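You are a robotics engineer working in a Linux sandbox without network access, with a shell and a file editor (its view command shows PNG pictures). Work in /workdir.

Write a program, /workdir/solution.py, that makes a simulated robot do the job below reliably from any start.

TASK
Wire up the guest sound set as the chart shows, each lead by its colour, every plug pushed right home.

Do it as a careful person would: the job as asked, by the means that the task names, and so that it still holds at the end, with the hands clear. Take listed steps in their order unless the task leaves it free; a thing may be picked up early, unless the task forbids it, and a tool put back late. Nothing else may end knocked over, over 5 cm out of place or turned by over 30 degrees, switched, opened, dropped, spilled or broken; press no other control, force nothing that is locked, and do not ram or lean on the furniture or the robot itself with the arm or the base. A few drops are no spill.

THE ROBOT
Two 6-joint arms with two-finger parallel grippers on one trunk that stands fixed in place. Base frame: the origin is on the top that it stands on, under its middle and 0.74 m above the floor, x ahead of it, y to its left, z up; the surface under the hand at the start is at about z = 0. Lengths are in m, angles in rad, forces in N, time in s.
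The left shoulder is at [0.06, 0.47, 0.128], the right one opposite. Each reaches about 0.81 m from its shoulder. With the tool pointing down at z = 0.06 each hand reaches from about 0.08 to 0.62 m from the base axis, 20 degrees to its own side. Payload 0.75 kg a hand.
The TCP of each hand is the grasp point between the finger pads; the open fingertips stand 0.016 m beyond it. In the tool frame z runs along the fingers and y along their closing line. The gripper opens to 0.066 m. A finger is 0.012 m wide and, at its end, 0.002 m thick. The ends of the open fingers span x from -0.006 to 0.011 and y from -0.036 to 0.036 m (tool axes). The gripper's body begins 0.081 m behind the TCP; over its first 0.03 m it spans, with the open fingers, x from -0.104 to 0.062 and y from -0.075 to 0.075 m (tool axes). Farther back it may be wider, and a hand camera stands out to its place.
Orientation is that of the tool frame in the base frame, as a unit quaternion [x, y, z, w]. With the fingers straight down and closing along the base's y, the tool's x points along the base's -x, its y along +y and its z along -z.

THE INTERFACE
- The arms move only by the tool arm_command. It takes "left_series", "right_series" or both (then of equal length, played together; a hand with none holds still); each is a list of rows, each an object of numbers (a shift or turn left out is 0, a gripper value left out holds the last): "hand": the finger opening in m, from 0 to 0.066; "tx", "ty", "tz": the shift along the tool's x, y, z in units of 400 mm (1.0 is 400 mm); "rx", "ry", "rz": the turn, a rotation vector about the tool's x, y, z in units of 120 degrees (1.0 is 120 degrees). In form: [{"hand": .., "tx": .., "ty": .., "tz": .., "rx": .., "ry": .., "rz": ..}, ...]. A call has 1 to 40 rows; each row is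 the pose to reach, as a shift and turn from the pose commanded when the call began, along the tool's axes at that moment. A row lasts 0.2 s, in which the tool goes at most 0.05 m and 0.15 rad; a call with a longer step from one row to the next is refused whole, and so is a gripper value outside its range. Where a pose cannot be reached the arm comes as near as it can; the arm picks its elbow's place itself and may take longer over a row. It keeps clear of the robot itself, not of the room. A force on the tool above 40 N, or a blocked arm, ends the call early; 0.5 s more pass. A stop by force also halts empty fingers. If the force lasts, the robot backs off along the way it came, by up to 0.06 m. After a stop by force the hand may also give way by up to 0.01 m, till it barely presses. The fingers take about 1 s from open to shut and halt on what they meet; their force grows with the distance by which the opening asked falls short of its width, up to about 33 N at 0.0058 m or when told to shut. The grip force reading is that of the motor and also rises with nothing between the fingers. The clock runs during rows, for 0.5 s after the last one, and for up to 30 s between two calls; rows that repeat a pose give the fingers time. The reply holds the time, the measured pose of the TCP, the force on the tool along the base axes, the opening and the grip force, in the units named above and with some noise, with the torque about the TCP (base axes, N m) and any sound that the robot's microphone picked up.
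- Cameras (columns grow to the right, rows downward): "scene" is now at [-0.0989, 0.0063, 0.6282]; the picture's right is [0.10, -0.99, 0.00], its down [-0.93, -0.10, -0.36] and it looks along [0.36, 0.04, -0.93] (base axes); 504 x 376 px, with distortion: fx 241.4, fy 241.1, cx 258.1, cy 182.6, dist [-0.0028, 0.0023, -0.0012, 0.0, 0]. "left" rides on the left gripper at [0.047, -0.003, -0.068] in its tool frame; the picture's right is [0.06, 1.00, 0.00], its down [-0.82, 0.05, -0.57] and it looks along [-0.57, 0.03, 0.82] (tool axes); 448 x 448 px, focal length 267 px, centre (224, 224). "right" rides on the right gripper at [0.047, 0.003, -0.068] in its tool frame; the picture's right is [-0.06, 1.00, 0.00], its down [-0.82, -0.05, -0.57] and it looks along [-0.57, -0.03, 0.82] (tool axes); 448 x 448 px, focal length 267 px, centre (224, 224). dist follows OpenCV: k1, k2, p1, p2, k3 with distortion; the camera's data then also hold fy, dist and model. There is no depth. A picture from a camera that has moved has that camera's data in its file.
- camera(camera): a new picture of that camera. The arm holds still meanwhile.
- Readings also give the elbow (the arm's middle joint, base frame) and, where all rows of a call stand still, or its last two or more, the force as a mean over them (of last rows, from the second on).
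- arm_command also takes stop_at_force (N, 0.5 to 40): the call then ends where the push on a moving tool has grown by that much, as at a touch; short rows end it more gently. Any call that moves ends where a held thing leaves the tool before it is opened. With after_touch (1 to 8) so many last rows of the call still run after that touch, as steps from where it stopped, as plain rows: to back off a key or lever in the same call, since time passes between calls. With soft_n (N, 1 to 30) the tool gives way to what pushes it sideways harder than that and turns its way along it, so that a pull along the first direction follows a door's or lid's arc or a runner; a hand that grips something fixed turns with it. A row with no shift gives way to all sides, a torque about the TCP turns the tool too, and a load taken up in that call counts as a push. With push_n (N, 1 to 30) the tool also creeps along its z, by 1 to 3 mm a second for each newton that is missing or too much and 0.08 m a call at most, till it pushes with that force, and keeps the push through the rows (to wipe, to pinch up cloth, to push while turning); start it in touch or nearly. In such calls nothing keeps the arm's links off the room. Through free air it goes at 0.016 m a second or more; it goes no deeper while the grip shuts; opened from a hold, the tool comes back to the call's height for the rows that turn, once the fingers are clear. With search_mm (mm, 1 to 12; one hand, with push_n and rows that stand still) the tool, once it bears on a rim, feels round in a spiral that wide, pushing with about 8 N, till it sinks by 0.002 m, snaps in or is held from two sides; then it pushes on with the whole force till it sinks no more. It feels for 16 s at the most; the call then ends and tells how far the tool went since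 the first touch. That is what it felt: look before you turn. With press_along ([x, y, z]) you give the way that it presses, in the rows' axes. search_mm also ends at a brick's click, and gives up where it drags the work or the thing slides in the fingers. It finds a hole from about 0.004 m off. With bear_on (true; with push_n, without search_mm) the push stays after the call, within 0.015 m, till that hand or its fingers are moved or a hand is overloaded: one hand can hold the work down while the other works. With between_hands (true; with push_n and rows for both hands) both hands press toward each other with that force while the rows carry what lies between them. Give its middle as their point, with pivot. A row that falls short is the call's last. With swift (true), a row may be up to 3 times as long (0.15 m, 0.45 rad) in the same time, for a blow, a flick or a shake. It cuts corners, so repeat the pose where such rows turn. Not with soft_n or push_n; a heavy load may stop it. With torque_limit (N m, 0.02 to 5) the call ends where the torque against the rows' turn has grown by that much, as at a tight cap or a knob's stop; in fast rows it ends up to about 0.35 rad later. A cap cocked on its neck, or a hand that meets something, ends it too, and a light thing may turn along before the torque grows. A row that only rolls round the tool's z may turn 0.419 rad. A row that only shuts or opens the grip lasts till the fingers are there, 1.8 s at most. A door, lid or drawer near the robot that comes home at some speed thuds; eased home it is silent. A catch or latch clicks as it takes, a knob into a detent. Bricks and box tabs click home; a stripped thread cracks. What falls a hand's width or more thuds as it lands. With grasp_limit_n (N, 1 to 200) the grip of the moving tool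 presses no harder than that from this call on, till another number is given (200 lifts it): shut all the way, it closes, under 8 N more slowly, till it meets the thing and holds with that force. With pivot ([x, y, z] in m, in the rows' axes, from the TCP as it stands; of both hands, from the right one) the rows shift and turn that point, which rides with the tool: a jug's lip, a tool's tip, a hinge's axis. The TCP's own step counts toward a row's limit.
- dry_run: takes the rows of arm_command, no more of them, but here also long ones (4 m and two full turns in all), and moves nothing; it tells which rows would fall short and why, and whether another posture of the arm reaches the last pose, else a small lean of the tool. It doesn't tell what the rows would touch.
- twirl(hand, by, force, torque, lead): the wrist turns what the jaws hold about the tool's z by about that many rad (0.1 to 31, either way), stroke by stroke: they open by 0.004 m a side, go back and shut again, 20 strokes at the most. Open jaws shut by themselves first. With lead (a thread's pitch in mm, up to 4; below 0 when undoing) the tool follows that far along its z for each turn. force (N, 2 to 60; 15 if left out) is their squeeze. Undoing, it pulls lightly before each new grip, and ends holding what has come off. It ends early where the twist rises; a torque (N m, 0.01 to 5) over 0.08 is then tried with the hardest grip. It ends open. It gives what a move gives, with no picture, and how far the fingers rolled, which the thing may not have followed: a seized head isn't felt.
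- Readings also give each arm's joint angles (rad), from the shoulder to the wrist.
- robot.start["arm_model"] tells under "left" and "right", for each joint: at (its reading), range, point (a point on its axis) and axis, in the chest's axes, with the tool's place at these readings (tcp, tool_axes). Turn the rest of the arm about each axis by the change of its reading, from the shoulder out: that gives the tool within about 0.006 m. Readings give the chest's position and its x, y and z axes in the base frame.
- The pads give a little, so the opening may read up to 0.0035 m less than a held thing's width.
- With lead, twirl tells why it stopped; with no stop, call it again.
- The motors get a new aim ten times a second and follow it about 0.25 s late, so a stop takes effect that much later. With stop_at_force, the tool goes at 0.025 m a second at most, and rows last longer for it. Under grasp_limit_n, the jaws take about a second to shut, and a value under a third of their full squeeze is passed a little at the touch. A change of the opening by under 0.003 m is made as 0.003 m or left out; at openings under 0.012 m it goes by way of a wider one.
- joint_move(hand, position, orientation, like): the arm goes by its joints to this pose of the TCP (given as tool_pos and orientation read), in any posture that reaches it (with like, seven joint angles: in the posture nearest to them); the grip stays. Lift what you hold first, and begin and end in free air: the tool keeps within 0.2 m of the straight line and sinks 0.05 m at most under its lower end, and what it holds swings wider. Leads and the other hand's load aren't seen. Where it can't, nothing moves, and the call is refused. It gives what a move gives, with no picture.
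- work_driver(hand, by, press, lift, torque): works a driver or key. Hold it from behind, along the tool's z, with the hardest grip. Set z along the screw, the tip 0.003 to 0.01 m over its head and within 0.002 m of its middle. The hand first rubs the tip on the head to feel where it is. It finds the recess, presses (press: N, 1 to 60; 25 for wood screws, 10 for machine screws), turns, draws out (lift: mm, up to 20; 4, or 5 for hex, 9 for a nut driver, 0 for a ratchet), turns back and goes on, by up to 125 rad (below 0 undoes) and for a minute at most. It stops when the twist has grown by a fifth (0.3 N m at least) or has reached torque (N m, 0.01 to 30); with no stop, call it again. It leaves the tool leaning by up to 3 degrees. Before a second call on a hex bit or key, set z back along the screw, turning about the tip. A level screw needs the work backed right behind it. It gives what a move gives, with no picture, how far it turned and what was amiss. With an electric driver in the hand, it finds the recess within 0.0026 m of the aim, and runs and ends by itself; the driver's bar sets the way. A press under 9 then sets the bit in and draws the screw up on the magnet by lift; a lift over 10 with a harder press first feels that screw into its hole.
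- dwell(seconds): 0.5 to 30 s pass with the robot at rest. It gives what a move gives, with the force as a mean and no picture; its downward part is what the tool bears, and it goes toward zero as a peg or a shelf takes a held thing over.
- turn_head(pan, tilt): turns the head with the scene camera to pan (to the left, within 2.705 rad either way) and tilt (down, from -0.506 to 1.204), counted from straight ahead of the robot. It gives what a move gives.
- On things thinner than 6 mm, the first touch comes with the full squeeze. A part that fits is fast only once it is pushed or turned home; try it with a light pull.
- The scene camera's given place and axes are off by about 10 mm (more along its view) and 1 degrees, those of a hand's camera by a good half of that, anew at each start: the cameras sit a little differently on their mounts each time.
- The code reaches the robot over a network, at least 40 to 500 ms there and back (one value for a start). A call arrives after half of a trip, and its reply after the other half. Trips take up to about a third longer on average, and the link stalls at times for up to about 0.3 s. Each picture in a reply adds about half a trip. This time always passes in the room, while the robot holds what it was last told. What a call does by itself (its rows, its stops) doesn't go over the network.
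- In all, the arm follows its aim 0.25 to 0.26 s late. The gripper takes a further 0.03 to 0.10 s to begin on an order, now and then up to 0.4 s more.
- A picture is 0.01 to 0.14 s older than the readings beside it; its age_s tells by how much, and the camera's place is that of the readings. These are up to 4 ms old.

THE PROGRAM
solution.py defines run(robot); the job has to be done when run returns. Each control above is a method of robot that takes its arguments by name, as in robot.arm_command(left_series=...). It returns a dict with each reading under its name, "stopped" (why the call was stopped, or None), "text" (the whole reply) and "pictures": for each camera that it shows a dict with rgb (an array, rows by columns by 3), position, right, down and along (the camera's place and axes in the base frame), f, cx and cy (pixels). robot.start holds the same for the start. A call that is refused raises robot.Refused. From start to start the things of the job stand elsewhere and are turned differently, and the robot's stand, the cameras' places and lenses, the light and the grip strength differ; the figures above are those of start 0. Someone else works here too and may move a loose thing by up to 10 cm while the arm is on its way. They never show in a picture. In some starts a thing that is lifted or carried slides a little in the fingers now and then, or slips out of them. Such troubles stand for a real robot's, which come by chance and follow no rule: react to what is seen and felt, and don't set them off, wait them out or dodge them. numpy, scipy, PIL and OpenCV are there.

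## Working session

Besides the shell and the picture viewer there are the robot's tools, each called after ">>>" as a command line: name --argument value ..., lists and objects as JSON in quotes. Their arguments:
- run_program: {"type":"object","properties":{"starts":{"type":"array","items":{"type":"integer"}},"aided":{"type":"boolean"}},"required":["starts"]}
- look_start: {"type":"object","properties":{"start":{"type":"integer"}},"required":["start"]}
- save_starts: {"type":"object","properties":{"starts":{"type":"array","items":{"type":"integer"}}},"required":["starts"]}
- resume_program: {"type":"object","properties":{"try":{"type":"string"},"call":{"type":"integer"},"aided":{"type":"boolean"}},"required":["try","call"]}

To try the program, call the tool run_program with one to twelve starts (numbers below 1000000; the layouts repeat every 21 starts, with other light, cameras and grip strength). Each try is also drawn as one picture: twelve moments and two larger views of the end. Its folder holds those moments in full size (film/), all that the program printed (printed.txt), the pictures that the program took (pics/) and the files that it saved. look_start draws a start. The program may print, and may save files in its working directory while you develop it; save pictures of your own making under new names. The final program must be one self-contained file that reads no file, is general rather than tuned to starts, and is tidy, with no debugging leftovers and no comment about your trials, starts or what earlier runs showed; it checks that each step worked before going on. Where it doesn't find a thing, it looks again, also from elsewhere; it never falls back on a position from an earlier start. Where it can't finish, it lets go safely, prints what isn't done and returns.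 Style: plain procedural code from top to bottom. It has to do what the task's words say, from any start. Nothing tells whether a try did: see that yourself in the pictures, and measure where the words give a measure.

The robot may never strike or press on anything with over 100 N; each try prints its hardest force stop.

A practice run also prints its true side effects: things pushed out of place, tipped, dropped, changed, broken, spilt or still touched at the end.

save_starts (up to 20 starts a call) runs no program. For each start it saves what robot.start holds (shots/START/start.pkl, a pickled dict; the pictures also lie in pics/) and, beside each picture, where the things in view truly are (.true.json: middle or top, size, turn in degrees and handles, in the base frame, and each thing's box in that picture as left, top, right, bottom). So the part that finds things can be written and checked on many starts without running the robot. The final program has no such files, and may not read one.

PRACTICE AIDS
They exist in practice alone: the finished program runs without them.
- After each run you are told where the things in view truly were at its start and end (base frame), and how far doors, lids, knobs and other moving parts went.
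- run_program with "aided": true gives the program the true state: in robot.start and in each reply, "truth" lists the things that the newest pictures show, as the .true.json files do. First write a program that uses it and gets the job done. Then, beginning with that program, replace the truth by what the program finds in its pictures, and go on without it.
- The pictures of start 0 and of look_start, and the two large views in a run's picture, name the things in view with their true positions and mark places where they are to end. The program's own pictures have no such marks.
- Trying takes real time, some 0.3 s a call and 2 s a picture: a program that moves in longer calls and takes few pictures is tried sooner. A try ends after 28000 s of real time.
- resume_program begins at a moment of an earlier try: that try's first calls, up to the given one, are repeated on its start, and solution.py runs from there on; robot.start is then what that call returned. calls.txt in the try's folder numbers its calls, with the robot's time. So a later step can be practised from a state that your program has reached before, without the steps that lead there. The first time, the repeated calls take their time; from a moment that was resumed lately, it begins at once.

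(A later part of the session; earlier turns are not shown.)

```bash
cd /workdir; ls; cmp solution.py final_045.py && echo same; wc -l solution.py; sed -n 1,140p solution.py
```

```text
dev
final_045.py
pics
runs
shots
solution.py
src
src_024
src_026
src_031
src_034
src_036
src_038
src_044
start0
view
same
1577 solution.py
"""Wires up the guest sound set: four leads, eight plugs, each steered home by the hand's camera."""

from itertools import product
from types import SimpleNamespace

import cv2
import numpy as np
from scipy.spatial.transform import Rotation

UP = np.array([0.0, 0.0, 1.0])
JOINTS = [0, 1, 3, 4, 5, 6]
DEAD_BAND = np.array([0.0062, 0.0098, 0.0068, 0.0026, 0.0017, 0.0056])
STIFFNESS = np.array([80.0, 200.0, 220.0, 42.0, 60.0, 20.0])
FINGER = np.array([[-0.0161, 0.0046, -0.03], [0.0007, 0.0, 0.016], [0.011, 0.0, 0.016], [0.0181, 0.0171, -0.02]])
PAD = np.array([0.006, 0.0, 0.016])
TRAVEL_HEIGHTS = {False: (0.09, 0.13, 0.2), True: (0.06, 0.085, 0.12)}
ELBOW_ROOM, ELBOW_BEND = 0.105, 0.75
HEAD_POSES = ((0.0, 1.08), (0.15, 0.95), (-0.15, 1.18), (-0.1, 0.85))
# Where a hand looks for plugs: so far before the interface, so far to its own side, and its heading in degrees.
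LOOKOUTS = ((0.11, 0.22, -90), (0.2, 0.18, 10), (0.2, 0.05, -10), (0.05, 0.1, -130),
            (0.1, 0.1, 70), (0.11, -0.02, -90), (0.2, -0.15, -20))
EMPTY_GAP = 0.002
FOLLOW_THROUGH, HARDEST = 12.0, 33.0
SLACK_CORD = 0.45
MOUTH = 0.0025

# A box's frame: the middle of its front's lower edge, x into the box. Sockets are (label, y, kind).
BOX_DEPTH, BOX_ROUNDING, SOCKET_HEIGHT = 0.1, 0.0055, 0.0304
BOXES = {
    "jingle player": dict(paint="grey", push=12, width=0.11, height=0.0603, ring=0.00955, sockets=[("OUT", 0.0, "mini")]),
    "mic preamp": dict(paint="green", push=12, width=0.09, height=0.063, ring=0.01015, sockets=[("OUT", 0.0, "jack")]),
    "audio interface": dict(paint="black", push=22, width=0.24, height=0.067, ring=0.01035, sockets=[
        ("AUX", 0.085, "mini"), ("MIC", 0.03, "jack"), ("PHONES", -0.03, "jack"), ("USB", -0.085, "flat")]),
    "headphone amp": dict(paint="orange", push=12, width=0.09, height=0.0635, ring=0.00995, sockets=[("IN", 0.0, "jack")]),
    "field recorder": dict(paint="grey", push=12, width=0.11, height=0.061, ring=0.01002, sockets=[("USB", 0.0, "flat")]),
}

# Where the chart draws the sockets, if its green panel is at -1 and its orange one at 1.
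CHART_SOCKETS = (-1.67, -1.0, -0.45, -0.16, 0.15, 0.43, 1.0, 1.67)

# A plug's frame: the middle of its barrel's front, x along the pin. Sizes across are half sizes.
# home: how far the barrel may seem to stand off its box when the plug is right in.
BARREL, RELIEF = 0.03, 0.01
KINDS = {
    "mini": SimpleNamespace(flat=False, across=(0.0059, 0.0059), pin=0.014, hole=(0.00219, 0.00219), home=0.0006),
    "jack": SimpleNamespace(flat=False, across=(0.00685, 0.00685), pin=0.03, hole=(0.00363, 0.00363), home=0.0007),
    "flat": SimpleNamespace(flat=True, across=(0.00895, 0.0056), pin=0.009, hole=(0.00663, 0.00281), home=0.001),
}

# hue: the way from the table's colour in (log red/green, log blue/green); tint: weights that bring the colour out;
# ink: the angle of that way, from the paper's colour, for its line on the chart.
COLOURS = {
    "red": SimpleNamespace(hue=(1.05, 0.24), tint=(1.0, -1.2, 0.0), ink=-0.03),
    "yellow": SimpleNamespace(hue=(0.0, -1.0), tint=(0.0, 1.0, -1.2), ink=-1.3),
    "blue": SimpleNamespace(hue=(-0.9, 0.87), tint=(-1.0, 0.0, 1.0), ink=1.98),
    "purple": SimpleNamespace(hue=(0.55, 1.34), tint=(0.0, -1.0, 1.0), ink=1.12),
}


class Trouble(Exception):
    """A step did not work out."""


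# ---------------------------------------------------------------- arms

def turn(vector):
    return cv2.Rodrigues(np.asarray(vector, float))[0]


def turn_of(matrix):
    return Rotation.from_matrix(matrix).as_rotvec()


def unit(vector):
    return vector / np.linalg.norm(vector, axis=-1, keepdims=True)


def level(heading):
    return np.array([np.cos(heading), np.sin(heading), 0.0])


def heading_of(vector):
    return np.arctan2(vector[1], vector[0])


def wrap(angle):
    return (angle + np.pi) % (2 * np.pi) - np.pi


def tool_axes(heading, tilt, lean=0.0):
    """Fingers down, tipped forward by tilt; lean moves the wrist to the right of the heading."""
    ahead, side = level(heading), level(heading + np.pi / 2)
    z = np.sin(tilt) * ahead - np.cos(tilt) * UP
    return turn(ahead * lean) @ np.column_stack([np.cross(side, z), side, z])


def new_arm(bot, name):
    model, chest = bot.robot.start["arm_model"][name], np.array(bot.robot.start["chest position"])
    return SimpleNamespace(
        name=name, side=1 if name == "left" else -1, band=DEAD_BAND, held=None, job=None, mount=None, wood=None, seen_at=None,
        slots=np.arange(6) + (0 if name == "left" else 6),
        at=np.array(model["at"])[JOINTS], range=np.array(model["range"])[JOINTS],
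        point=np.array(model["point"])[JOINTS] + chest, axis=unit(np.array(model["axis"])[JOINTS]),
        tcp=np.array(model["tcp"]) + chest,
        axes=Rotation.from_matrix(np.array(model["tool_axes"]).T).as_matrix())


def note(bot, reply):
    """Keeps the readings of a reply."""
    for arm in bot.arms.values():
        if arm.name + "_tool_pos" in reply:
            arm.q = np.array(reply[arm.name + "_joint angles"])[JOINTS]
            arm.p = np.array(reply[arm.name + "_tool_pos"])
            arm.R = Rotation.from_quat(reply[arm.name + "_orientation"]).as_matrix()
            arm.gap = reply[arm.name + "_finger_gap"]
            arm.force = np.array(reply[arm.name + "_contact_force"])
    bot.heard = str(reply.get("heard"))
    return reply


def forward(arm, q):
    """Tool place, tool axes, Jacobian and the joints' places at these joint angles."""
    R, t = np.eye(3), np.zeros(3)
    axes, points = np.empty((6, 3)), np.empty((6, 3))
    for i in range(6):
        axes[i], points[i] = R @ arm.axis[i], R @ arm.point[i] + t
        step = turn(axes[i] * (q[i] - arm.at[i]))
        R, t = step @ R, step @ (t - points[i]) + points[i]
    p = R @ arm.tcp + t
    return p, R @ arm.axes, np.vstack([np.cross(axes, p - points).T, axes.T]), points


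def true_joints(bot, arm):
    return arm.q + bot.state[arm.slots]


def tool_pose(bot, arm):
    return forward(arm, true_joints(bot, arm))[:2]
```

```bash
cd /workdir; ls src; wc -l src/*; grep -n "^def " solution.py
```

```text
00_head.py
10_motion.py
20_edges.py
30_fingers.py
40_world.py
50_plugs.py
55_scene.py
57_chart.py
60_room.py
70_boxes.py
80_pick.py
85_insert.py
90_job.py
   63 src/00_head.py
  234 src/10_motion.py
  182 src/20_edges.py
   42 src/30_fingers.py
  101 src/40_world.py
  135 src/50_plugs.py
   57 src/55_scene.py
   56 src/57_chart.py
  131 src/60_room.py
   98 src/70_boxes.py
  278 src/80_pick.py
  129 src/85_insert.py
   71 src/90_job.py
 1577 total
66:def turn(vector):
70:def turn_of(matrix):
74:def unit(vector):
78:def level(heading):
82:def heading_of(vector):
86:def wrap(angle):
90:def tool_axes(heading, tilt, lean=0.0):
97:def new_arm(bot, name):
108:def note(bot, reply):
121:def forward(arm, q):
133:def true_joints(bot, arm):
137:def tool_pose(bot, arm):
141:def inverse(arm, p, R, q):
154:def sag(arm, q):
163:def joint_path(arm, q, poses, step=0.035, wait=0):
180:def row_to(origin, pose, grip):
187:def command(bot, arm, rows, **options):
191:def drive(bot, arm, aims, grip=None, **options):
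206:def follow(bot, arm, path, grip, **options):
226:def move(bot, arm, poses, grip=None, step=0.035, wait=0, **options):
234:def shift(bot, arm, by, **options):
239:def set_grip(bot, arm, opening, force=200):
243:def spiral(arm, jacobian, way):
251:def relax(bot, arm, way):
266:def thrust(bot, arm, start, point, way, stride, far, most, mouth=-np.inf):
300:def make_view(picture):
309:def pixels(view, points):
314:def sample(image, uv):
319:def in_picture(view, uv, border=2):
324:def find_edges(image, uv, normals, reach, signed):
339:def fit_outline(view, outline, groups, start, prior, reaches, hidden=None):
377:def edge_grain(image, hidden):
384:def search_outline(view, grain, outline, mean, cov, count, keep=4):
412:def straight_edge(a, b, outward, count):
419:def joined(parts):
423:def circle(centre, u, v, radius, count):
432:def grazing(a, b, radius):
438:def rounded_box(R, t, low, high, radius, counts):
453:def flanks(R, t, back, front, count):
464:def rim(R, t, x, way, radius, rounding, count):
474:def clear_of(part, a, b, radius):
482:def finger_corners(mount, gap, side):
487:def finger_outline(mount, gap):
498:def finger_mask(view, mount, gap, margin=3):
507:def fit_mount(view, given, gap):
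525:def new_bot(robot):
540:def loosen(bot, slots, spread):
544:def set_box(bot, box, place, spread):
550:def box_pose(place):
554:def socket_pose(bot, box, y):
559:def camera_pose(arm, q):
564:def hand_view(bot, arm, picture):
574:def look(bot, arm):
578:def box_outline(box, R, t, plugged=()):
598:def see_box(bot, arm, view, box, draws=3000):
625:def world_pixels(view, points):
629:def chroma(rgb):
634:def table_colour(view):
642:def colour_share(view, colour):
649:def cover(view, mask, points):
656:def corners(pose, low, high):
660:def plug_corners(pose, kind, margin):
665:def off_table(bot, view):
678:def table_grid(low, high, height, pitch):
683:def find_plugs(bot, view, colour, kind, low, high):
710:def plug_outline(kind, R, t):
723:def fit_plug(view, colour, kind, pose, spread, hidden):
743:def fit_lying(view, colour, kind, pose, slip):
760:def scene_view(bot):
766:def paint_share(view, paint):
779:def find_box(view, box, right, left):
804:def find_boxes(bot, view):
817:def chart_lines(bot, view):
845:def read_chart(bot):
873:def block(low, high, pitch):
878:def hand_points(gap):
889:def plug_points(kind):
893:def arm_points(arm, gap):
899:def room(bot, points):
914:def elbow_in(arm, q, more=0.0):
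919:def posture(arm, pose):
927:def room_at(bot, pose, points):
931:def fits(bot, arm, pose, points, margin):
935:def passable(bot, arm, q, poses, points, margin):
941:def swung_up(arm, q, by):
946:def ways_out(bot, arm, q, points, height):
961:def find_route(bot, arm, goal, points, heights):
977:def travel(bot, arm, goals, grip, margin=0.01):
989:def park(bot, arm):
995:def leanings(tilts, leans):
1004:def calibrate_hand(bot, arm):
1016:def spot_boxes(bot):
1028:def survey(bot, arm, box, y=0.0):
1045:def push_box(bot, arm, box, aside, goal):
1061:def seat(bot, arm, box):
1077:def is_seated(bot, box):
1081:def prepare(bot):
1102:def tool_for(pose, held):
1108:def held_pose(bot, arm):
1113:def middle_of(pose):
1117:def backed_off(pose, by):
1121:def settle(bot, arm, pose):
1129:def seek(bot, arm, job, near):
1145:def cords_round(view, job, pose):
1156:def within(cords, back, front, aside):
1160:def grasp_pose(pose, kind, grasp):
1169:def plan_grasp(bot, arm, kind, pose, cords, failed):
1195:def see_held(arm, view):
1210:def pad_on_plug(arm):
1214:def holds_well(arm, slack=0.0):
1222:def close_on(bot, arm, job, pose, force=200):
1233:def let_go(bot, arm):
1241:def lift(bot, arm, pose, station, cords):
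1254:def grab(bot, arm, job, pose):
1293:def clear_spots(bot, arm, kind, near):
1317:def put_down(bot, arm, near=None):
1340:def clear_way(bot, arm, job):
1359:def take(bot, arm, job):
1380:def held_tip(arm):
1384:def tool_at(bot, arm, job, depth):
1392:def tip_of(bot, arm, job):
1398:def watch(bot, arm, job):
1408:def bring(bot, arm, job):
1423:def step_to(bot, arm, job, depth):
1427:def steer(bot, arm, job):
1444:def push_in(bot, arm, job, most, mouth):
1451:def insert(bot, arm, job):
1475:def shove(bot, arm, job):
1492:def inspect(bot, arm, job):
1509:def connect(bot, job):
1533:def recover(bot, arm):
1541:def attempt(bot, step, *arguments):
1551:def run(robot):
```

```bash
cd /workdir; sed -n 1130,1577p solution.py
```

```text
    """Looks over the table, from one place after another, for a plug of the lead; takes the one nearest to a point."""
    front = box_pose(bot.state[bot.boxes["audio interface"].slots])[0]
    for k, (back, aside, heading) in enumerate(LOOKOUTS):
        poses = [(front + [-back + ahead, (aside - inward) * arm.side, 0.16], tool_axes(np.radians(heading * arm.side), -0.3))
                 for ahead in (0.0, 0.04) for inward in (0.0, 0.04)]
        if travel(bot, arm, poses, 0.066) is None:
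            continue
        view = bot.overview = look(bot, arm)
        found = find_plugs(bot, view, job.colour, job.kind, (0.0, view.p[1] - 0.3), (front[0], view.p[1] + 0.3))
        fitted = [fit_lying(view, job.colour, job.kind, pose, 0.003) for score, pose in found if score > (0.65 if k else 0.85)]
        if any(fitted):
            return min(filter(None, fitted), key=lambda pose: np.linalg.norm(middle_of(pose) - near))
    raise Trouble("no loose %s plug is to be seen" % job.colour)


def cords_round(view, job, pose):
    """Places round a lying plug, in its frame, at which another cord or plug shows, on the table or raised."""
    own = np.zeros(view.rgb.shape[:2], np.float32)
    for part in (plug_corners(pose, job.kind, 0.001), corners(pose, [-0.08, -0.004, -0.004], [-BARREL, 0.004, 0.002])):
        cover(view, own, (part - view.p) @ view.R)
    share = np.max([colour_share(view, colour) * (1 - own * (colour == job.colour)) for colour in COLOURS], axis=0)
    grid = table_grid((-0.07, -0.025), (0.04, 0.025), -job.kind.across[1], 0.001)
    seen = [sample(share, world_pixels(view, pose[0] + (grid + height * UP) @ pose[1].T)) for height in (0.003, 0.009)]
    return grid[np.max(seen, axis=0) > 0.6]


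def within(cords, back, front, aside):
    return cords[(cords[:, 0] > back) & (cords[:, 0] < front) & (np.abs(cords[:, 1]) < aside)]


def grasp_pose(pose, kind, grasp):
    """The tool's pose with its fingers astride a lying plug and their lowest corner a little above the table."""
    pitch = pose[1][2, 0] - np.clip(pose[1][2, 0], -0.09, 0.09)
    R = tool_axes(heading_of(pose[1][:, 0]) + grasp.turn, grasp.tilt + pitch * np.cos(grasp.turn), grasp.lean)
    drop = 0.005 * abs(R[2, 0]) + (grasp.gap / 2 + 0.002) * abs(R[2, 1])
    depth = (kind.across[1] - grasp.floor - drop) / -R[2, 2]
    return pose[0] + grasp.station * pose[1][:, 0] + depth * R[:, 2] - R @ PAD, R


def plan_grasp(bot, arm, kind, pose, cords, failed):
    """The plainest grasp that has room and pinches no cord. Only a firm one serves to plug in; the others, to move the plug."""
    grasps, crossed = [], len(within(cords, -0.045, kind.pin, 0.002)) > 8
    over_cords = 0.006 if kind.flat else kind.across[1] - 0.0012
    for station, spare in product((-0.019, -0.023, -0.015, -0.01, -0.005, -0.038, -0.046, -0.054), (0.014, 0.01, 0.006)):
        gap = spare + (2 * kind.across[0] if station > -BARREL else 0.006)
        fouled = len(within(cords, station - 0.009, station + 0.006, gap / 2 + 0.002))
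        for (tilt, floor), lean, back in product(((15, 0.0003), (22, 0.0003), (8, 0.0003), (3, over_cords), (-12, 0.0003)),
                                                 (0, 6, -6, 12, -12, 18, -18, 25, -25), (0, 1)):
            pinched = 0 if floor > 0.002 and not crossed else fouled
            pinched += 60 * sum(abs(station - old.station) < 0.006 and floor <= old.floor for old in failed)
            firm = -0.025 < station < -0.012 and tilt > 5 and not back and pinched < 10
            cost = (abs(station + 0.019) * 100 + (0.014 - spare) * (150 if lean == 0 else -50) + abs(lean) * 0.3
                    + abs(tilt - 15) * 0.15 + 4 * (not firm) + 8 * back + 1.5 * np.sqrt(pinched))
            holds_barrel, holds_cord = abs(lean) < 10 or not kind.flat, tilt > 10 and not back
            if holds_barrel if station > -BARREL else holds_cord:
                grasps.append((cost, SimpleNamespace(station=station, gap=gap, tilt=np.radians(tilt), lean=np.radians(lean),
                                                     floor=floor, turn=np.pi * back, firm=firm)))
    points = {gap: hand_points(gap) for gap in {grasp.gap for _, grasp in grasps}}
    for _, grasp in sorted(grasps, key=lambda pair: pair[0]):
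        goal = grasp_pose(pose, kind, grasp)
        if all(fits(bot, arm, backed_off(goal, by), points[grasp.gap], 0.003) for by in (0.0, 0.04)):
            return grasp
    raise Trouble("the fingers have no room round the plug")


def see_held(arm, view):
    """Measures how the plug lies in the fingers, and hides it from the search for the box."""
    kind, (eye, axes) = arm.job.kind, arm.mount
    near, hidden = (axes.T @ (arm.held[0] - eye), axes.T @ arm.held[1]), finger_mask(view, arm.mount, arm.gap, 1)
    for spread in ([0.02, 0.06, 0.03, 0.002, 0.001, 0.002], [0.04, 0.2, 0.06, 0.007, 0.001, 0.004]):
        (t, R), share = fit_plug(view, arm.job.colour, kind, near, np.array(spread), hidden)
        if share > 0.85:
            break
    if share < 0.6 or arm.gap < EMPTY_GAP:
        raise Trouble("the %s plug is not in the fingers" % arm.job.colour)
    arm.held = eye + axes @ t, axes @ R
    cover(view, view.hidden, plug_corners((t, R), kind, 0.002))
    cover(view, view.hidden, corners((t, R), np.r_[0.0, np.negative(kind.hole)], np.r_[kind.pin + 0.0005, kind.hole]))


def pad_on_plug(arm):
    return arm.held[1].T @ (PAD - arm.held[0])


def holds_well(arm, slack=0.0):
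    """Whether the pads lie squarely on the barrel's rear half, so that the plug can be pushed home."""
    station, _, height = pad_on_plug(arm)
    tilt, ahead = np.arcsin(arm.held[1][2, 0]), arm.held[1][0, 0] < 0
    return (ahead and -0.028 - slack < station < -0.0115 + slack and height < -0.0018 + slack + arm.job.slack
            and 0.08 - 30 * slack < tilt < 0.5 + 30 * slack and arm.gap < 2 * arm.job.kind.across[0] + 0.001)


def close_on(bot, arm, job, pose, force=200):
    """Shuts the fingers on a plug that lies at this pose between them."""
    p, R = tool_pose(bot, arm)
    along = unit(R.T @ pose[1][:, 0] * [1, 0, 1])
    side = np.array([0.0, -np.sign(along[0]), 0.0])
    arm.job, arm.held = job, (R.T @ (pose[0] - p) * [1, 0, 1], np.column_stack([along, side, np.cross(along, side)]))
    set_grip(bot, arm, 0.0, force)
    if arm.gap < EMPTY_GAP:
        raise Trouble("the fingers missed the %s plug" % job.colour)


def let_go(bot, arm):
    """Opens the fingers a little and draws them up off the plug."""
    set_grip(bot, arm, min(0.066, max(arm.gap, 0.012) + 0.009))
    arm.held = arm.job = None
    q, above = true_joints(bot, arm), backed_off(tool_pose(bot, arm), 0.022)
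    move(bot, arm, [above if joint_path(arm, q, [above], 0.012) else swung_up(arm, q, 0.022)], step=0.012)


def lift(bot, arm, pose, station, cords):
    """Lifts the plug off the table; from under a cord it is first drawn out lengthwise."""
    (p, R), kind = tool_pose(bot, arm), arm.job.kind
    ways, over = [[backed_off((p, R), 0.025)]], within(cords, -BARREL - RELIEF, kind.pin, 0.002)[:, 0]
    if len(over) > 8:
        length = over.min() - kind.pin - 0.015 if over.mean() > station else over.max() + BARREL + RELIEF + 0.01
        free = p + 0.002 * UP + length * level(heading_of(pose[1][:, 0])), R
        ways.insert(0, [(p + 0.002 * UP, R), free, backed_off(free, 0.025)])
    way = next((way for way in ways if passable(bot, arm, true_joints(bot, arm), way, arm_points(arm, arm.gap), 0.0)), ways[-1])
    if not move(bot, arm, way, step=0.012):
        raise Trouble("the %s plug did not come up" % arm.job.colour)


def grab(bot, arm, job, pose):
    """Steers the fingers down round a lying plug, shuts them and lifts it; tells whether it is fit to be plugged in.

    Where the fingers catch a cord along with the plug, they let go again. A grasp counts as failed till the plug is up.
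    """
    cords, grasp = np.zeros((0, 3)), None
    for height, slip in ((0.04, 0.004), (0.012, 0.002)):
        last, grasp = grasp, plan_grasp(bot, arm, job.kind, pose, cords, job.failed)
        goal = grasp_pose(pose, job.kind, grasp)
        if last is None or last.turn != grasp.turn:
            if travel(bot, arm, [backed_off(goal, 0.04)], grasp.gap, 0.003) is None:
                raise Trouble("the %s hand has no free way to the %s plug" % (arm.name, job.colour))
        if last is not None:
            move(bot, arm, [backed_off(goal, by) for by in (0.03, height)], max(grasp.gap, 0.018))
        view = look(bot, arm)
        pose = fit_lying(view, job.colour, job.kind, pose, slip)
        if pose is None or pose[0][2] > 0.75 * SOCKET_HEIGHT:
            raise Trouble("no loose %s plug lies where one was seen" % job.colour)
        if last is None:
            cords = cords_round(view, job, pose)
    if grasp.gap < 0.018:
        set_grip(bot, arm, grasp.gap)
    job.failed.append(grasp)
    settle(bot, arm, grasp_pose(pose, job.kind, grasp))
    close_on(bot, arm, job, pose, 200 if grasp.firm else 12)
    if arm.gap > (2 * job.kind.across[0] - 0.0001 if grasp.station > -BARREL else 0.0085) and len(job.failed) < 3:
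        let_go(bot, arm)
        return False
    lift(bot, arm, pose, grasp.station, cords)
    job.failed.clear()
    if not grasp.firm:
        return False
    see_held(arm, look(bot, arm))
    if holds_well(arm):
        return True
    job.slack = min(0.003, job.slack + 0.001)
    return False


def clear_spots(bot, arm, kind, near):
    """Poses for a plug on the bare table, well off the boxes, the best first.

    A good one is bare and near, has not been tried, and leaves a plugged-in cord slack, should the fingers be in its loop.
    """
    view = bot.overview
    taken = np.maximum(np.max([colour_share(view, colour) for colour in COLOURS], axis=0), 0.05 * view.hidden)
    front = min(bot.state[box.slots][0] for box in bot.boxes.values())
    centres = table_grid((0.12, near[0][1] - 0.15), (front - 0.06, near[0][1] + 0.15), 0.003, 0.015).reshape(-1, 3)
    anchors = [socket_pose(bot, job.box, job.y)[0] for job in bot.jobs
               if job.inside and job.arm is arm and job.colour != arm.job.colour]
    tried = sum(np.exp(-((centres - place) ** 2).sum(1) / 0.06 ** 2) for place in arm.job.laid)
    zone, spots = block((-0.045, -0.022, 0.0), (kind.pin, 0.022, 0.0), 0.003), []
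    for heading in np.radians([0, -45, -90]) * arm.side:
        uv = world_pixels(view, centres[:, None] + zone @ turn(UP * heading).T)
        span = sum(np.linalg.norm(centres - BARREL * level(heading) - anchor, axis=1) for anchor in anchors)
        cost = (30 * np.where(in_picture(view, uv), sample(taken, uv), 0.05).mean(1)
                + 8 * np.linalg.norm(centres - near[0], axis=1) + 0.4 * abs(wrap(heading - heading_of(near[1][:, 0])))
                + tried + 50 * np.maximum(0, span - SLACK_CORD))
        spots += [(price, centre, heading) for price, centre in zip(cost, centres)]
    spots.sort(key=lambda spot: spot[0])
    return [(centre * [1, 1, 0] + kind.across[1] * UP, turn(UP * heading)) for _, centre, heading in spots[:150]]


def put_down(bot, arm, near=None):
    """Lays the held plug on a bare part of the table, near a pose or its own, and lets go; returns its place there."""
    kind, points = arm.job.kind, hand_points(0.035)

    def over(spot):
        p, R = tool_for(spot, arm.held)
        heading = heading_of(R[:, 1]) - np.pi / 2
        tilt = np.arcsin(R[:, 2] @ level(heading))
        kept = np.clip(tilt, -0.2, 0.45)
        return p + (0.012 + 0.04 * abs(tilt - kept)) * UP, tool_axes(heading, kept)

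    goals = (goal for goal in map(over, clear_spots(bot, arm, kind, near or held_pose(bot, arm)))
             if all(fits(bot, arm, backed_off(goal, by), points, 0.012) for by in (0.0, 0.025)))
    travel(bot, arm, goals, None, 0.004)
    p, R = tool_pose(bot, arm)
    lowest = min(((plug_points(kind) @ arm.held[1].T + arm.held[0]) @ R.T)[:, 2].min(), (FINGER @ R.T)[:, 2].min())
    shift(bot, arm, UP * (0.001 - lowest - p[2]), step=0.01, stop_at_force=12.0)
    place = held_pose(bot, arm)[0]
    arm.job.laid.append(place)
    let_go(bot, arm)
    return place


def clear_way(bot, arm, job):
    """Moves outward a loose plug of another lead that lies before the socket, where this lead's cord would come down on it.

    It is tried once for each socket. Tells whether there was such a plug.
    """
    p = socket_pose(bot, job.box, job.y)[0]
    others = [other for other in bot.jobs if other.arm is arm and other.colour != job.colour and not other.inside]
    if job.cleared or not others:
        return False
    job.cleared, other = True, others[0]
    for score, pose in find_plugs(bot, bot.overview, other.colour, other.kind, p[:2] - [0.15, 0.03], p[:2] + [0.0, 0.03]):
        if score > 0.85 and np.all(np.abs(middle_of(pose) - p) < [0.15, 0.035, 0.05]):
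            grab(bot, arm, other, pose)
            if arm.held is not None:
                put_down(bot, arm, (p + [-0.17, 0.09 * arm.side, -p[2]], pose[1]))
            return True
    return False


def take(bot, arm, job):
    """Ends with a plug of the job's lead held well; one that cannot be taken so is first moved to a better place.

    A cord that is moved may draw a small box along, so such boxes are measured anew.
    """
    near = np.array([2.0, 0.0, 0.0])
    for k in range(6):
        for other in bot.jobs:
            if other.inside and other.arm is arm and len(other.box.sockets) == 1 and (k or other.colour == job.colour):
                survey(bot, arm, other.box)
        pose = seek(bot, arm, job, near)
        if clear_way(bot, arm, job):
            continue
        if grab(bot, arm, job, pose):
            return
        near = pose[0] if arm.held is None else put_down(bot, arm)
    raise Trouble("the %s plug cannot be taken squarely" % job.colour)


# ---------------------------------------------------------------- plugging in

def held_tip(arm):
    return arm.held[0] + arm.job.kind.pin * arm.held[1][:, 0]


def tool_at(bot, arm, job, depth):
    """The tool's pose that puts the held plug's tip this deep into its socket. A very small turn is not worth making."""
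    (p, R), axes = socket_pose(bot, job.box, job.y), tool_pose(bot, arm)[1]
    wanted = R @ turn([job.roll, 0.0, 0.0]) @ arm.held[1].T
    axes = axes if np.linalg.norm(turn_of(wanted @ axes.T)) < 0.014 else wanted
    return p + depth * R[:, 0] - axes @ held_tip(arm), axes


def tip_of(bot, arm, job):
    """Where the held plug's tip is in its socket's frame."""
    (p, R), (socket, axes) = tool_pose(bot, arm), socket_pose(bot, job.box, job.y)
    return axes.T @ (p + R @ held_tip(arm) - socket)


def watch(bot, arm, job):
    """Measures plug and socket in one picture."""
    view = look(bot, arm)
    see_held(arm, view)
    if not see_box(bot, arm, view, job.box):
        loosen(bot, job.box.slots, [0.01, 0.01, 0.05])
        if not see_box(bot, arm, view, job.box, 30000):
            raise Trouble("the %s is not where it was" % job.box.name)


def bring(bot, arm, job):
    """Carries the plug to just before its socket; rolls it about its axis if the arm needs the room or the reach."""
    points, rolls = hand_points(arm.gap + 0.009), (0,) if job.kind.flat else (0, 8, -8, 16, -16, 24, -24)
    for bend, job.roll in product((ELBOW_BEND, 0.0), np.radians(rolls)):
        home = tool_at(bot, arm, job, job.kind.pin)
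        if fits(bot, arm, home, points, 0.002) and posture(arm, home)[2] > bend:
            if travel(bot, arm, [tool_at(bot, arm, job, -0.025)], None, 0.004) is not None:
                break
    else:
        raise Trouble("the %s plug has no free way to the %s" % (job.colour, job.box.name))
    watch(bot, arm, job)
    if not is_seated(bot, job.box):
        raise Trouble("the %s has been moved" % job.box.name)


def step_to(bot, arm, job, depth):
    move(bot, arm, [tool_at(bot, arm, job, depth)], step=0.012)


def steer(bot, arm, job):
    """Brings the tip onto the socket's mouth. It always goes forward, since joints that turn back land less exactly."""
    for k in range(12):
        if not holds_well(arm, 0.0012):
            raise Trouble("the %s plug has slid in the fingers" % job.colour)
        depth = tip_of(bot, arm, job)[0]
        if depth > -0.0015:
            step_to(bot, arm, job, -0.014)
            depth = tip_of(bot, arm, job)[0]
        step_to(bot, arm, job, depth + max(0.0012, -0.5 * depth - 0.0005))
        watch(bot, arm, job)
        tip = tip_of(bot, arm, job)
        if tip[0] > -0.006 and np.hypot(*tip[1:]) < 0.0007 + 0.00015 * k:
            return
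    raise Trouble("the %s plug does not come onto its socket" % job.colour)


def push_in(bot, arm, job, most, mouth):
    """Pushes the held plug along its socket's axis; tells whether it snapped home."""
    way = socket_pose(bot, job.box, job.y)[1][:, 0]
    far = job.kind.pin + min(0.005, -0.01 - pad_on_plug(arm)[0])
    return thrust(bot, arm, tool_at(bot, arm, job, 0.0), held_tip(arm), way, 0.0025, far, most, mouth)


def insert(bot, arm, job):
    """Plugs the held plug in, as far as the grip on its barrel can push it, and lets go."""
    bring(bot, arm, job)
    for _ in range(4):
        steer(bot, arm, job)
        for _ in range(3):
            job.inside = True
            if push_in(bot, arm, job, 24, MOUTH):
                return let_go(bot, arm)
            view = look(bot, arm)
            see_held(arm, view)
            see_box(bot, arm, view, job.box)
            depth = tip_of(bot, arm, job)[0]
            job.inside = depth > MOUTH
            if not job.inside or not holds_well(arm):
                break
        if depth > 0.5 * job.kind.pin:
            return let_go(bot, arm)
        step_to(bot, arm, job, -0.012)
        job.inside = False
        watch(bot, arm, job)
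    raise Trouble("the %s plug does not enter the %s" % (job.colour, job.box.name))


def shove(bot, arm, job):
    """Pushes home a plug that stands out: shut on the strain relief, the fingers bear on the barrel's back."""
    (p, R), heading = job.pose, heading_of(socket_pose(bot, job.box, job.y)[1][:, 0])
    axes = [tool_axes(heading, *angles) for angles in leanings((20, 26), (0, 8, 16, 24))]
    goals = [(p - 0.0385 * R[:, 0] + 0.0065 * tool[:, 2] - tool @ PAD, tool) for tool in axes]
    ends = (backed_off(goal, 0.015) for goal in goals if posture(arm, (goal[0] + job.out * R[:, 0], goal[1])) is not None)
    above = travel(bot, arm, ends, 0.02, 0.002)
    if above is None:
        raise Trouble("the %s hand has no free way to the %s" % (arm.name, job.box.name))
    settle(bot, arm, backed_off(above, -0.015))
    close_on(bot, arm, job, job.pose)
    job.roll = turn_of(socket_pose(bot, job.box, job.y)[1].T @ held_pose(bot, arm)[1])[0]
    push_in(bot, arm, job, 30, -np.inf)
    job.shoves += 1
    let_go(bot, arm)


def inspect(bot, arm, job):
    """Looks at a socket and notes whether its plug is in it, and how far that still stands out."""
    view = survey(bot, arm, job.box, job.y)
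    p, R = socket_pose(bot, job.box, job.y)
    for out, spread in ((0.002, [0.02, 0.02, 0.02, 0.004, 0.0005, 0.0003]),
                        (job.kind.pin / 2, [0.05, 0.06, 0.05, 0.3 * job.kind.pin, 0.001, 0.001])):
        near = view.R.T @ (p - out * R[:, 0] - view.p), view.R.T @ R
        (t, axes), share = fit_plug(view, job.colour, job.kind, near, np.array(spread), view.hidden)
        if share > 0.85:
            break
    job.pose = view.p + view.R @ t, view.R @ axes
    job.inside, job.out = share > 0.6, (p - job.pose[0]) @ R[:, 0]
    job.home = job.inside and job.out < job.kind.home + 0.0003 * min(2, job.shoves)


# ---------------------------------------------------------------- the job

def connect(bot, job):
    """Does whatever one socket still needs, and ends with a look at it."""
    arm = job.arm
    for other in bot.arms.values():
        if other is not arm:
            park(bot, other)
    if arm.mount is None:
        calibrate_hand(bot, arm)
    inspect(bot, arm, job)
    if not is_seated(bot, job.box):
        seat(bot, arm, job.box)
        inspect(bot, arm, job)
    if not job.inside:
        take(bot, arm, job)
        insert(bot, arm, job)
        inspect(bot, arm, job)
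    if job.inside and not job.home:
        shove(bot, arm, job)
        inspect(bot, arm, job)
        if job.inside and not job.home:
            # The arm on the socket's own side can push harder.
            job.arm = bot.arms["left" if job.pose[0][1] > 0 else "right"]


def recover(bot, arm):
    """Frees a hand after a failed step: a plug that is partly in stays there, any other is laid on the table."""
    arm.aim = arm.q + np.clip(arm.aim - arm.q, -arm.band, arm.band)
    holding = arm.held is not None and arm.gap > EMPTY_GAP and not arm.job.inside
    if not (holding and attempt(bot, put_down, arm)):
        attempt(bot, let_go, arm)


def attempt(bot, step, *arguments):
    """Runs a step and tells whether it went through."""
    try:
        step(bot, *arguments)
    except (Trouble, bot.robot.Refused) as trouble:
        bot.trouble = str(trouble)
        return False
    return True


def run(robot):
    bot = new_bot(robot)
    for _ in range(3):
        if attempt(bot, prepare):
            break
        for arm in bot.arms.values():
            recover(bot, arm)
    # The rounds go on till one finds every plug home without having pushed anything.
    for _ in range(5):
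        bot.pushed = False
        for job in bot.jobs:
            for _ in range(3):
                if not attempt(bot, connect, job):
                    recover(bot, job.arm)
                elif job.home:
                    break
        if not bot.pushed and all(job.home for job in bot.jobs):
            break
    for arm in bot.arms.values():
        if not attempt(bot, park, arm):
            recover(bot, arm)
            attempt(bot, park, arm)
    if not bot.jobs:
        print("Not done: nothing is wired, since %s." % bot.trouble)
    for job in bot.jobs:
        if not job.home:
            print("Not done: the %s plug is not home in the %s's %s socket." % (job.colour, job.box.name, job.label))
```

```bash
cd /workdir; ls runs | tail -30; ls runs/045_start635207; sed -n 240,298p solution.py; cat dev/story.sh
```

```text
041_start9224
041_start9330
042_start9330
043_start9330
044_start168410
044_start228463
044_start351948
044_start355342
044_start364140
044_start506018
044_start524280
044_start52502
044_start653415
044_start658159
044_start742062
044_start83972
045_start20
045_start266738
045_start268826
045_start273958
045_start634439
045_start635207
045_start653443
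045_start667375
045_start711511
045_start717126
045_start782988
045_start820986
046_start635207
046_start782988
calls.txt
film
film.png
pics
printed.txt
solution.py
    command(bot, arm, [{"hand": float(opening)}], grasp_limit_n=force)


def spiral(arm, jacobian, way):
    """Changes of the motors' aims that take the tool round the line of its way, a little outward and back in."""
    angle = np.linspace(0, 6 * np.pi, 36)[:, None]
    shifts = 0.0018 * np.sin(angle / 6) * (np.cos(angle) * np.cross(way, UP) + np.sin(angle) * UP)
    turns = np.linalg.solve(jacobian, np.c_[shifts, 0 * shifts].T).T
    return turns + arm.band * np.clip(np.gradient(turns, axis=0) / 0.0004, -1, 1)


def relax(bot, arm, way):
    """Takes the strain of a push off the joints; tells whether something snapped meanwhile.

    Near its limit the robot may drop its aim by itself, so a short step back first shows whether it still pushes.
    """
    strain, heard = arm.aim - arm.q, ""
    if np.abs(strain).max() > 0.11:
        drive(bot, arm, [arm.aim - 0.15 * strain])
        heard = bot.heard
        if arm.force @ way > -7 and np.abs(arm.aim - arm.q).max() > 0.05:
            arm.aim = arm.aim - strain
    drive(bot, arm, np.linspace(arm.aim, arm.q, 4)[1:])
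    return "snap" in heard + bot.heard


def thrust(bot, arm, start, point, way, stride, far, most, mouth=-np.inf):
    """Pushes a point of the tool (tool frame) along a way that begins at a pose; tells whether something snapped.

    It ends with one firm stride after a snap, after going so far, or where the most force gets no farther. If it is
    held up before the mouth of a hole, it pushes lightly and feels round for it. The soft joints are aimed at the
    straight line, each strained by just its share of the force, so that the hand does not push sideways.
    """
    def come():
        p, R = tool_pose(bot, arm)
        return (p + R @ point - start[0] - start[1] @ point) @ way

    done, force, snapped, bot.pushed = come(), 0.0, False, True
    for _ in range(40):
        q = inverse(arm, start[0] + (done + stride) * way, start[1], true_joints(bot, arm))
        if q is None:
            break
        jacobian = forward(arm, q)[2]
        strain = jacobian.T @ np.r_[way, np.cross(start[1] @ point, way)] * force / STIFFNESS
        leads = [arm.band * np.clip(2 * np.linalg.solve(jacobian, np.r_[way, 0.0, 0.0, 0.0]), -1, 1)]
        if done < mouth and force > 2.5:
            leads = spiral(arm, jacobian, way)
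        free = drive(bot, arm, q - bot.state[arm.slots] + strain + leads)
        last, done, finished, snapped = done, come(), snapped, snapped or "snap" in bot.heard
        force = max(0.0, force + 3 * (last + stride - done) / stride)
        limit = FOLLOW_THROUGH if snapped else 8 if done < mouth else most
        if finished or not free or done > far or force > limit or np.linalg.norm(arm.force) > HARDEST:
            break
        if snapped:
            force = FOLLOW_THROUGH
    return relax(bot, arm, way) or snapped


# ---------------------------------------------------------------- pictures
#!/bin/bash
cd /workdir; for d in runs/$1_*; do echo == $d $(cat $d/printed.txt) puts $(grep -c PUT $d/dbg.txt) pinch $(grep -c PINCH $d/dbg.txt); grep -E "TROUBLE|SHOVE|STOP|NO ROUTE|THRUST F|REFUSED|CRASH|see_box.*False" $d/dbg.txt | cut -c1-130 | grep -v "hand on something"; done
```

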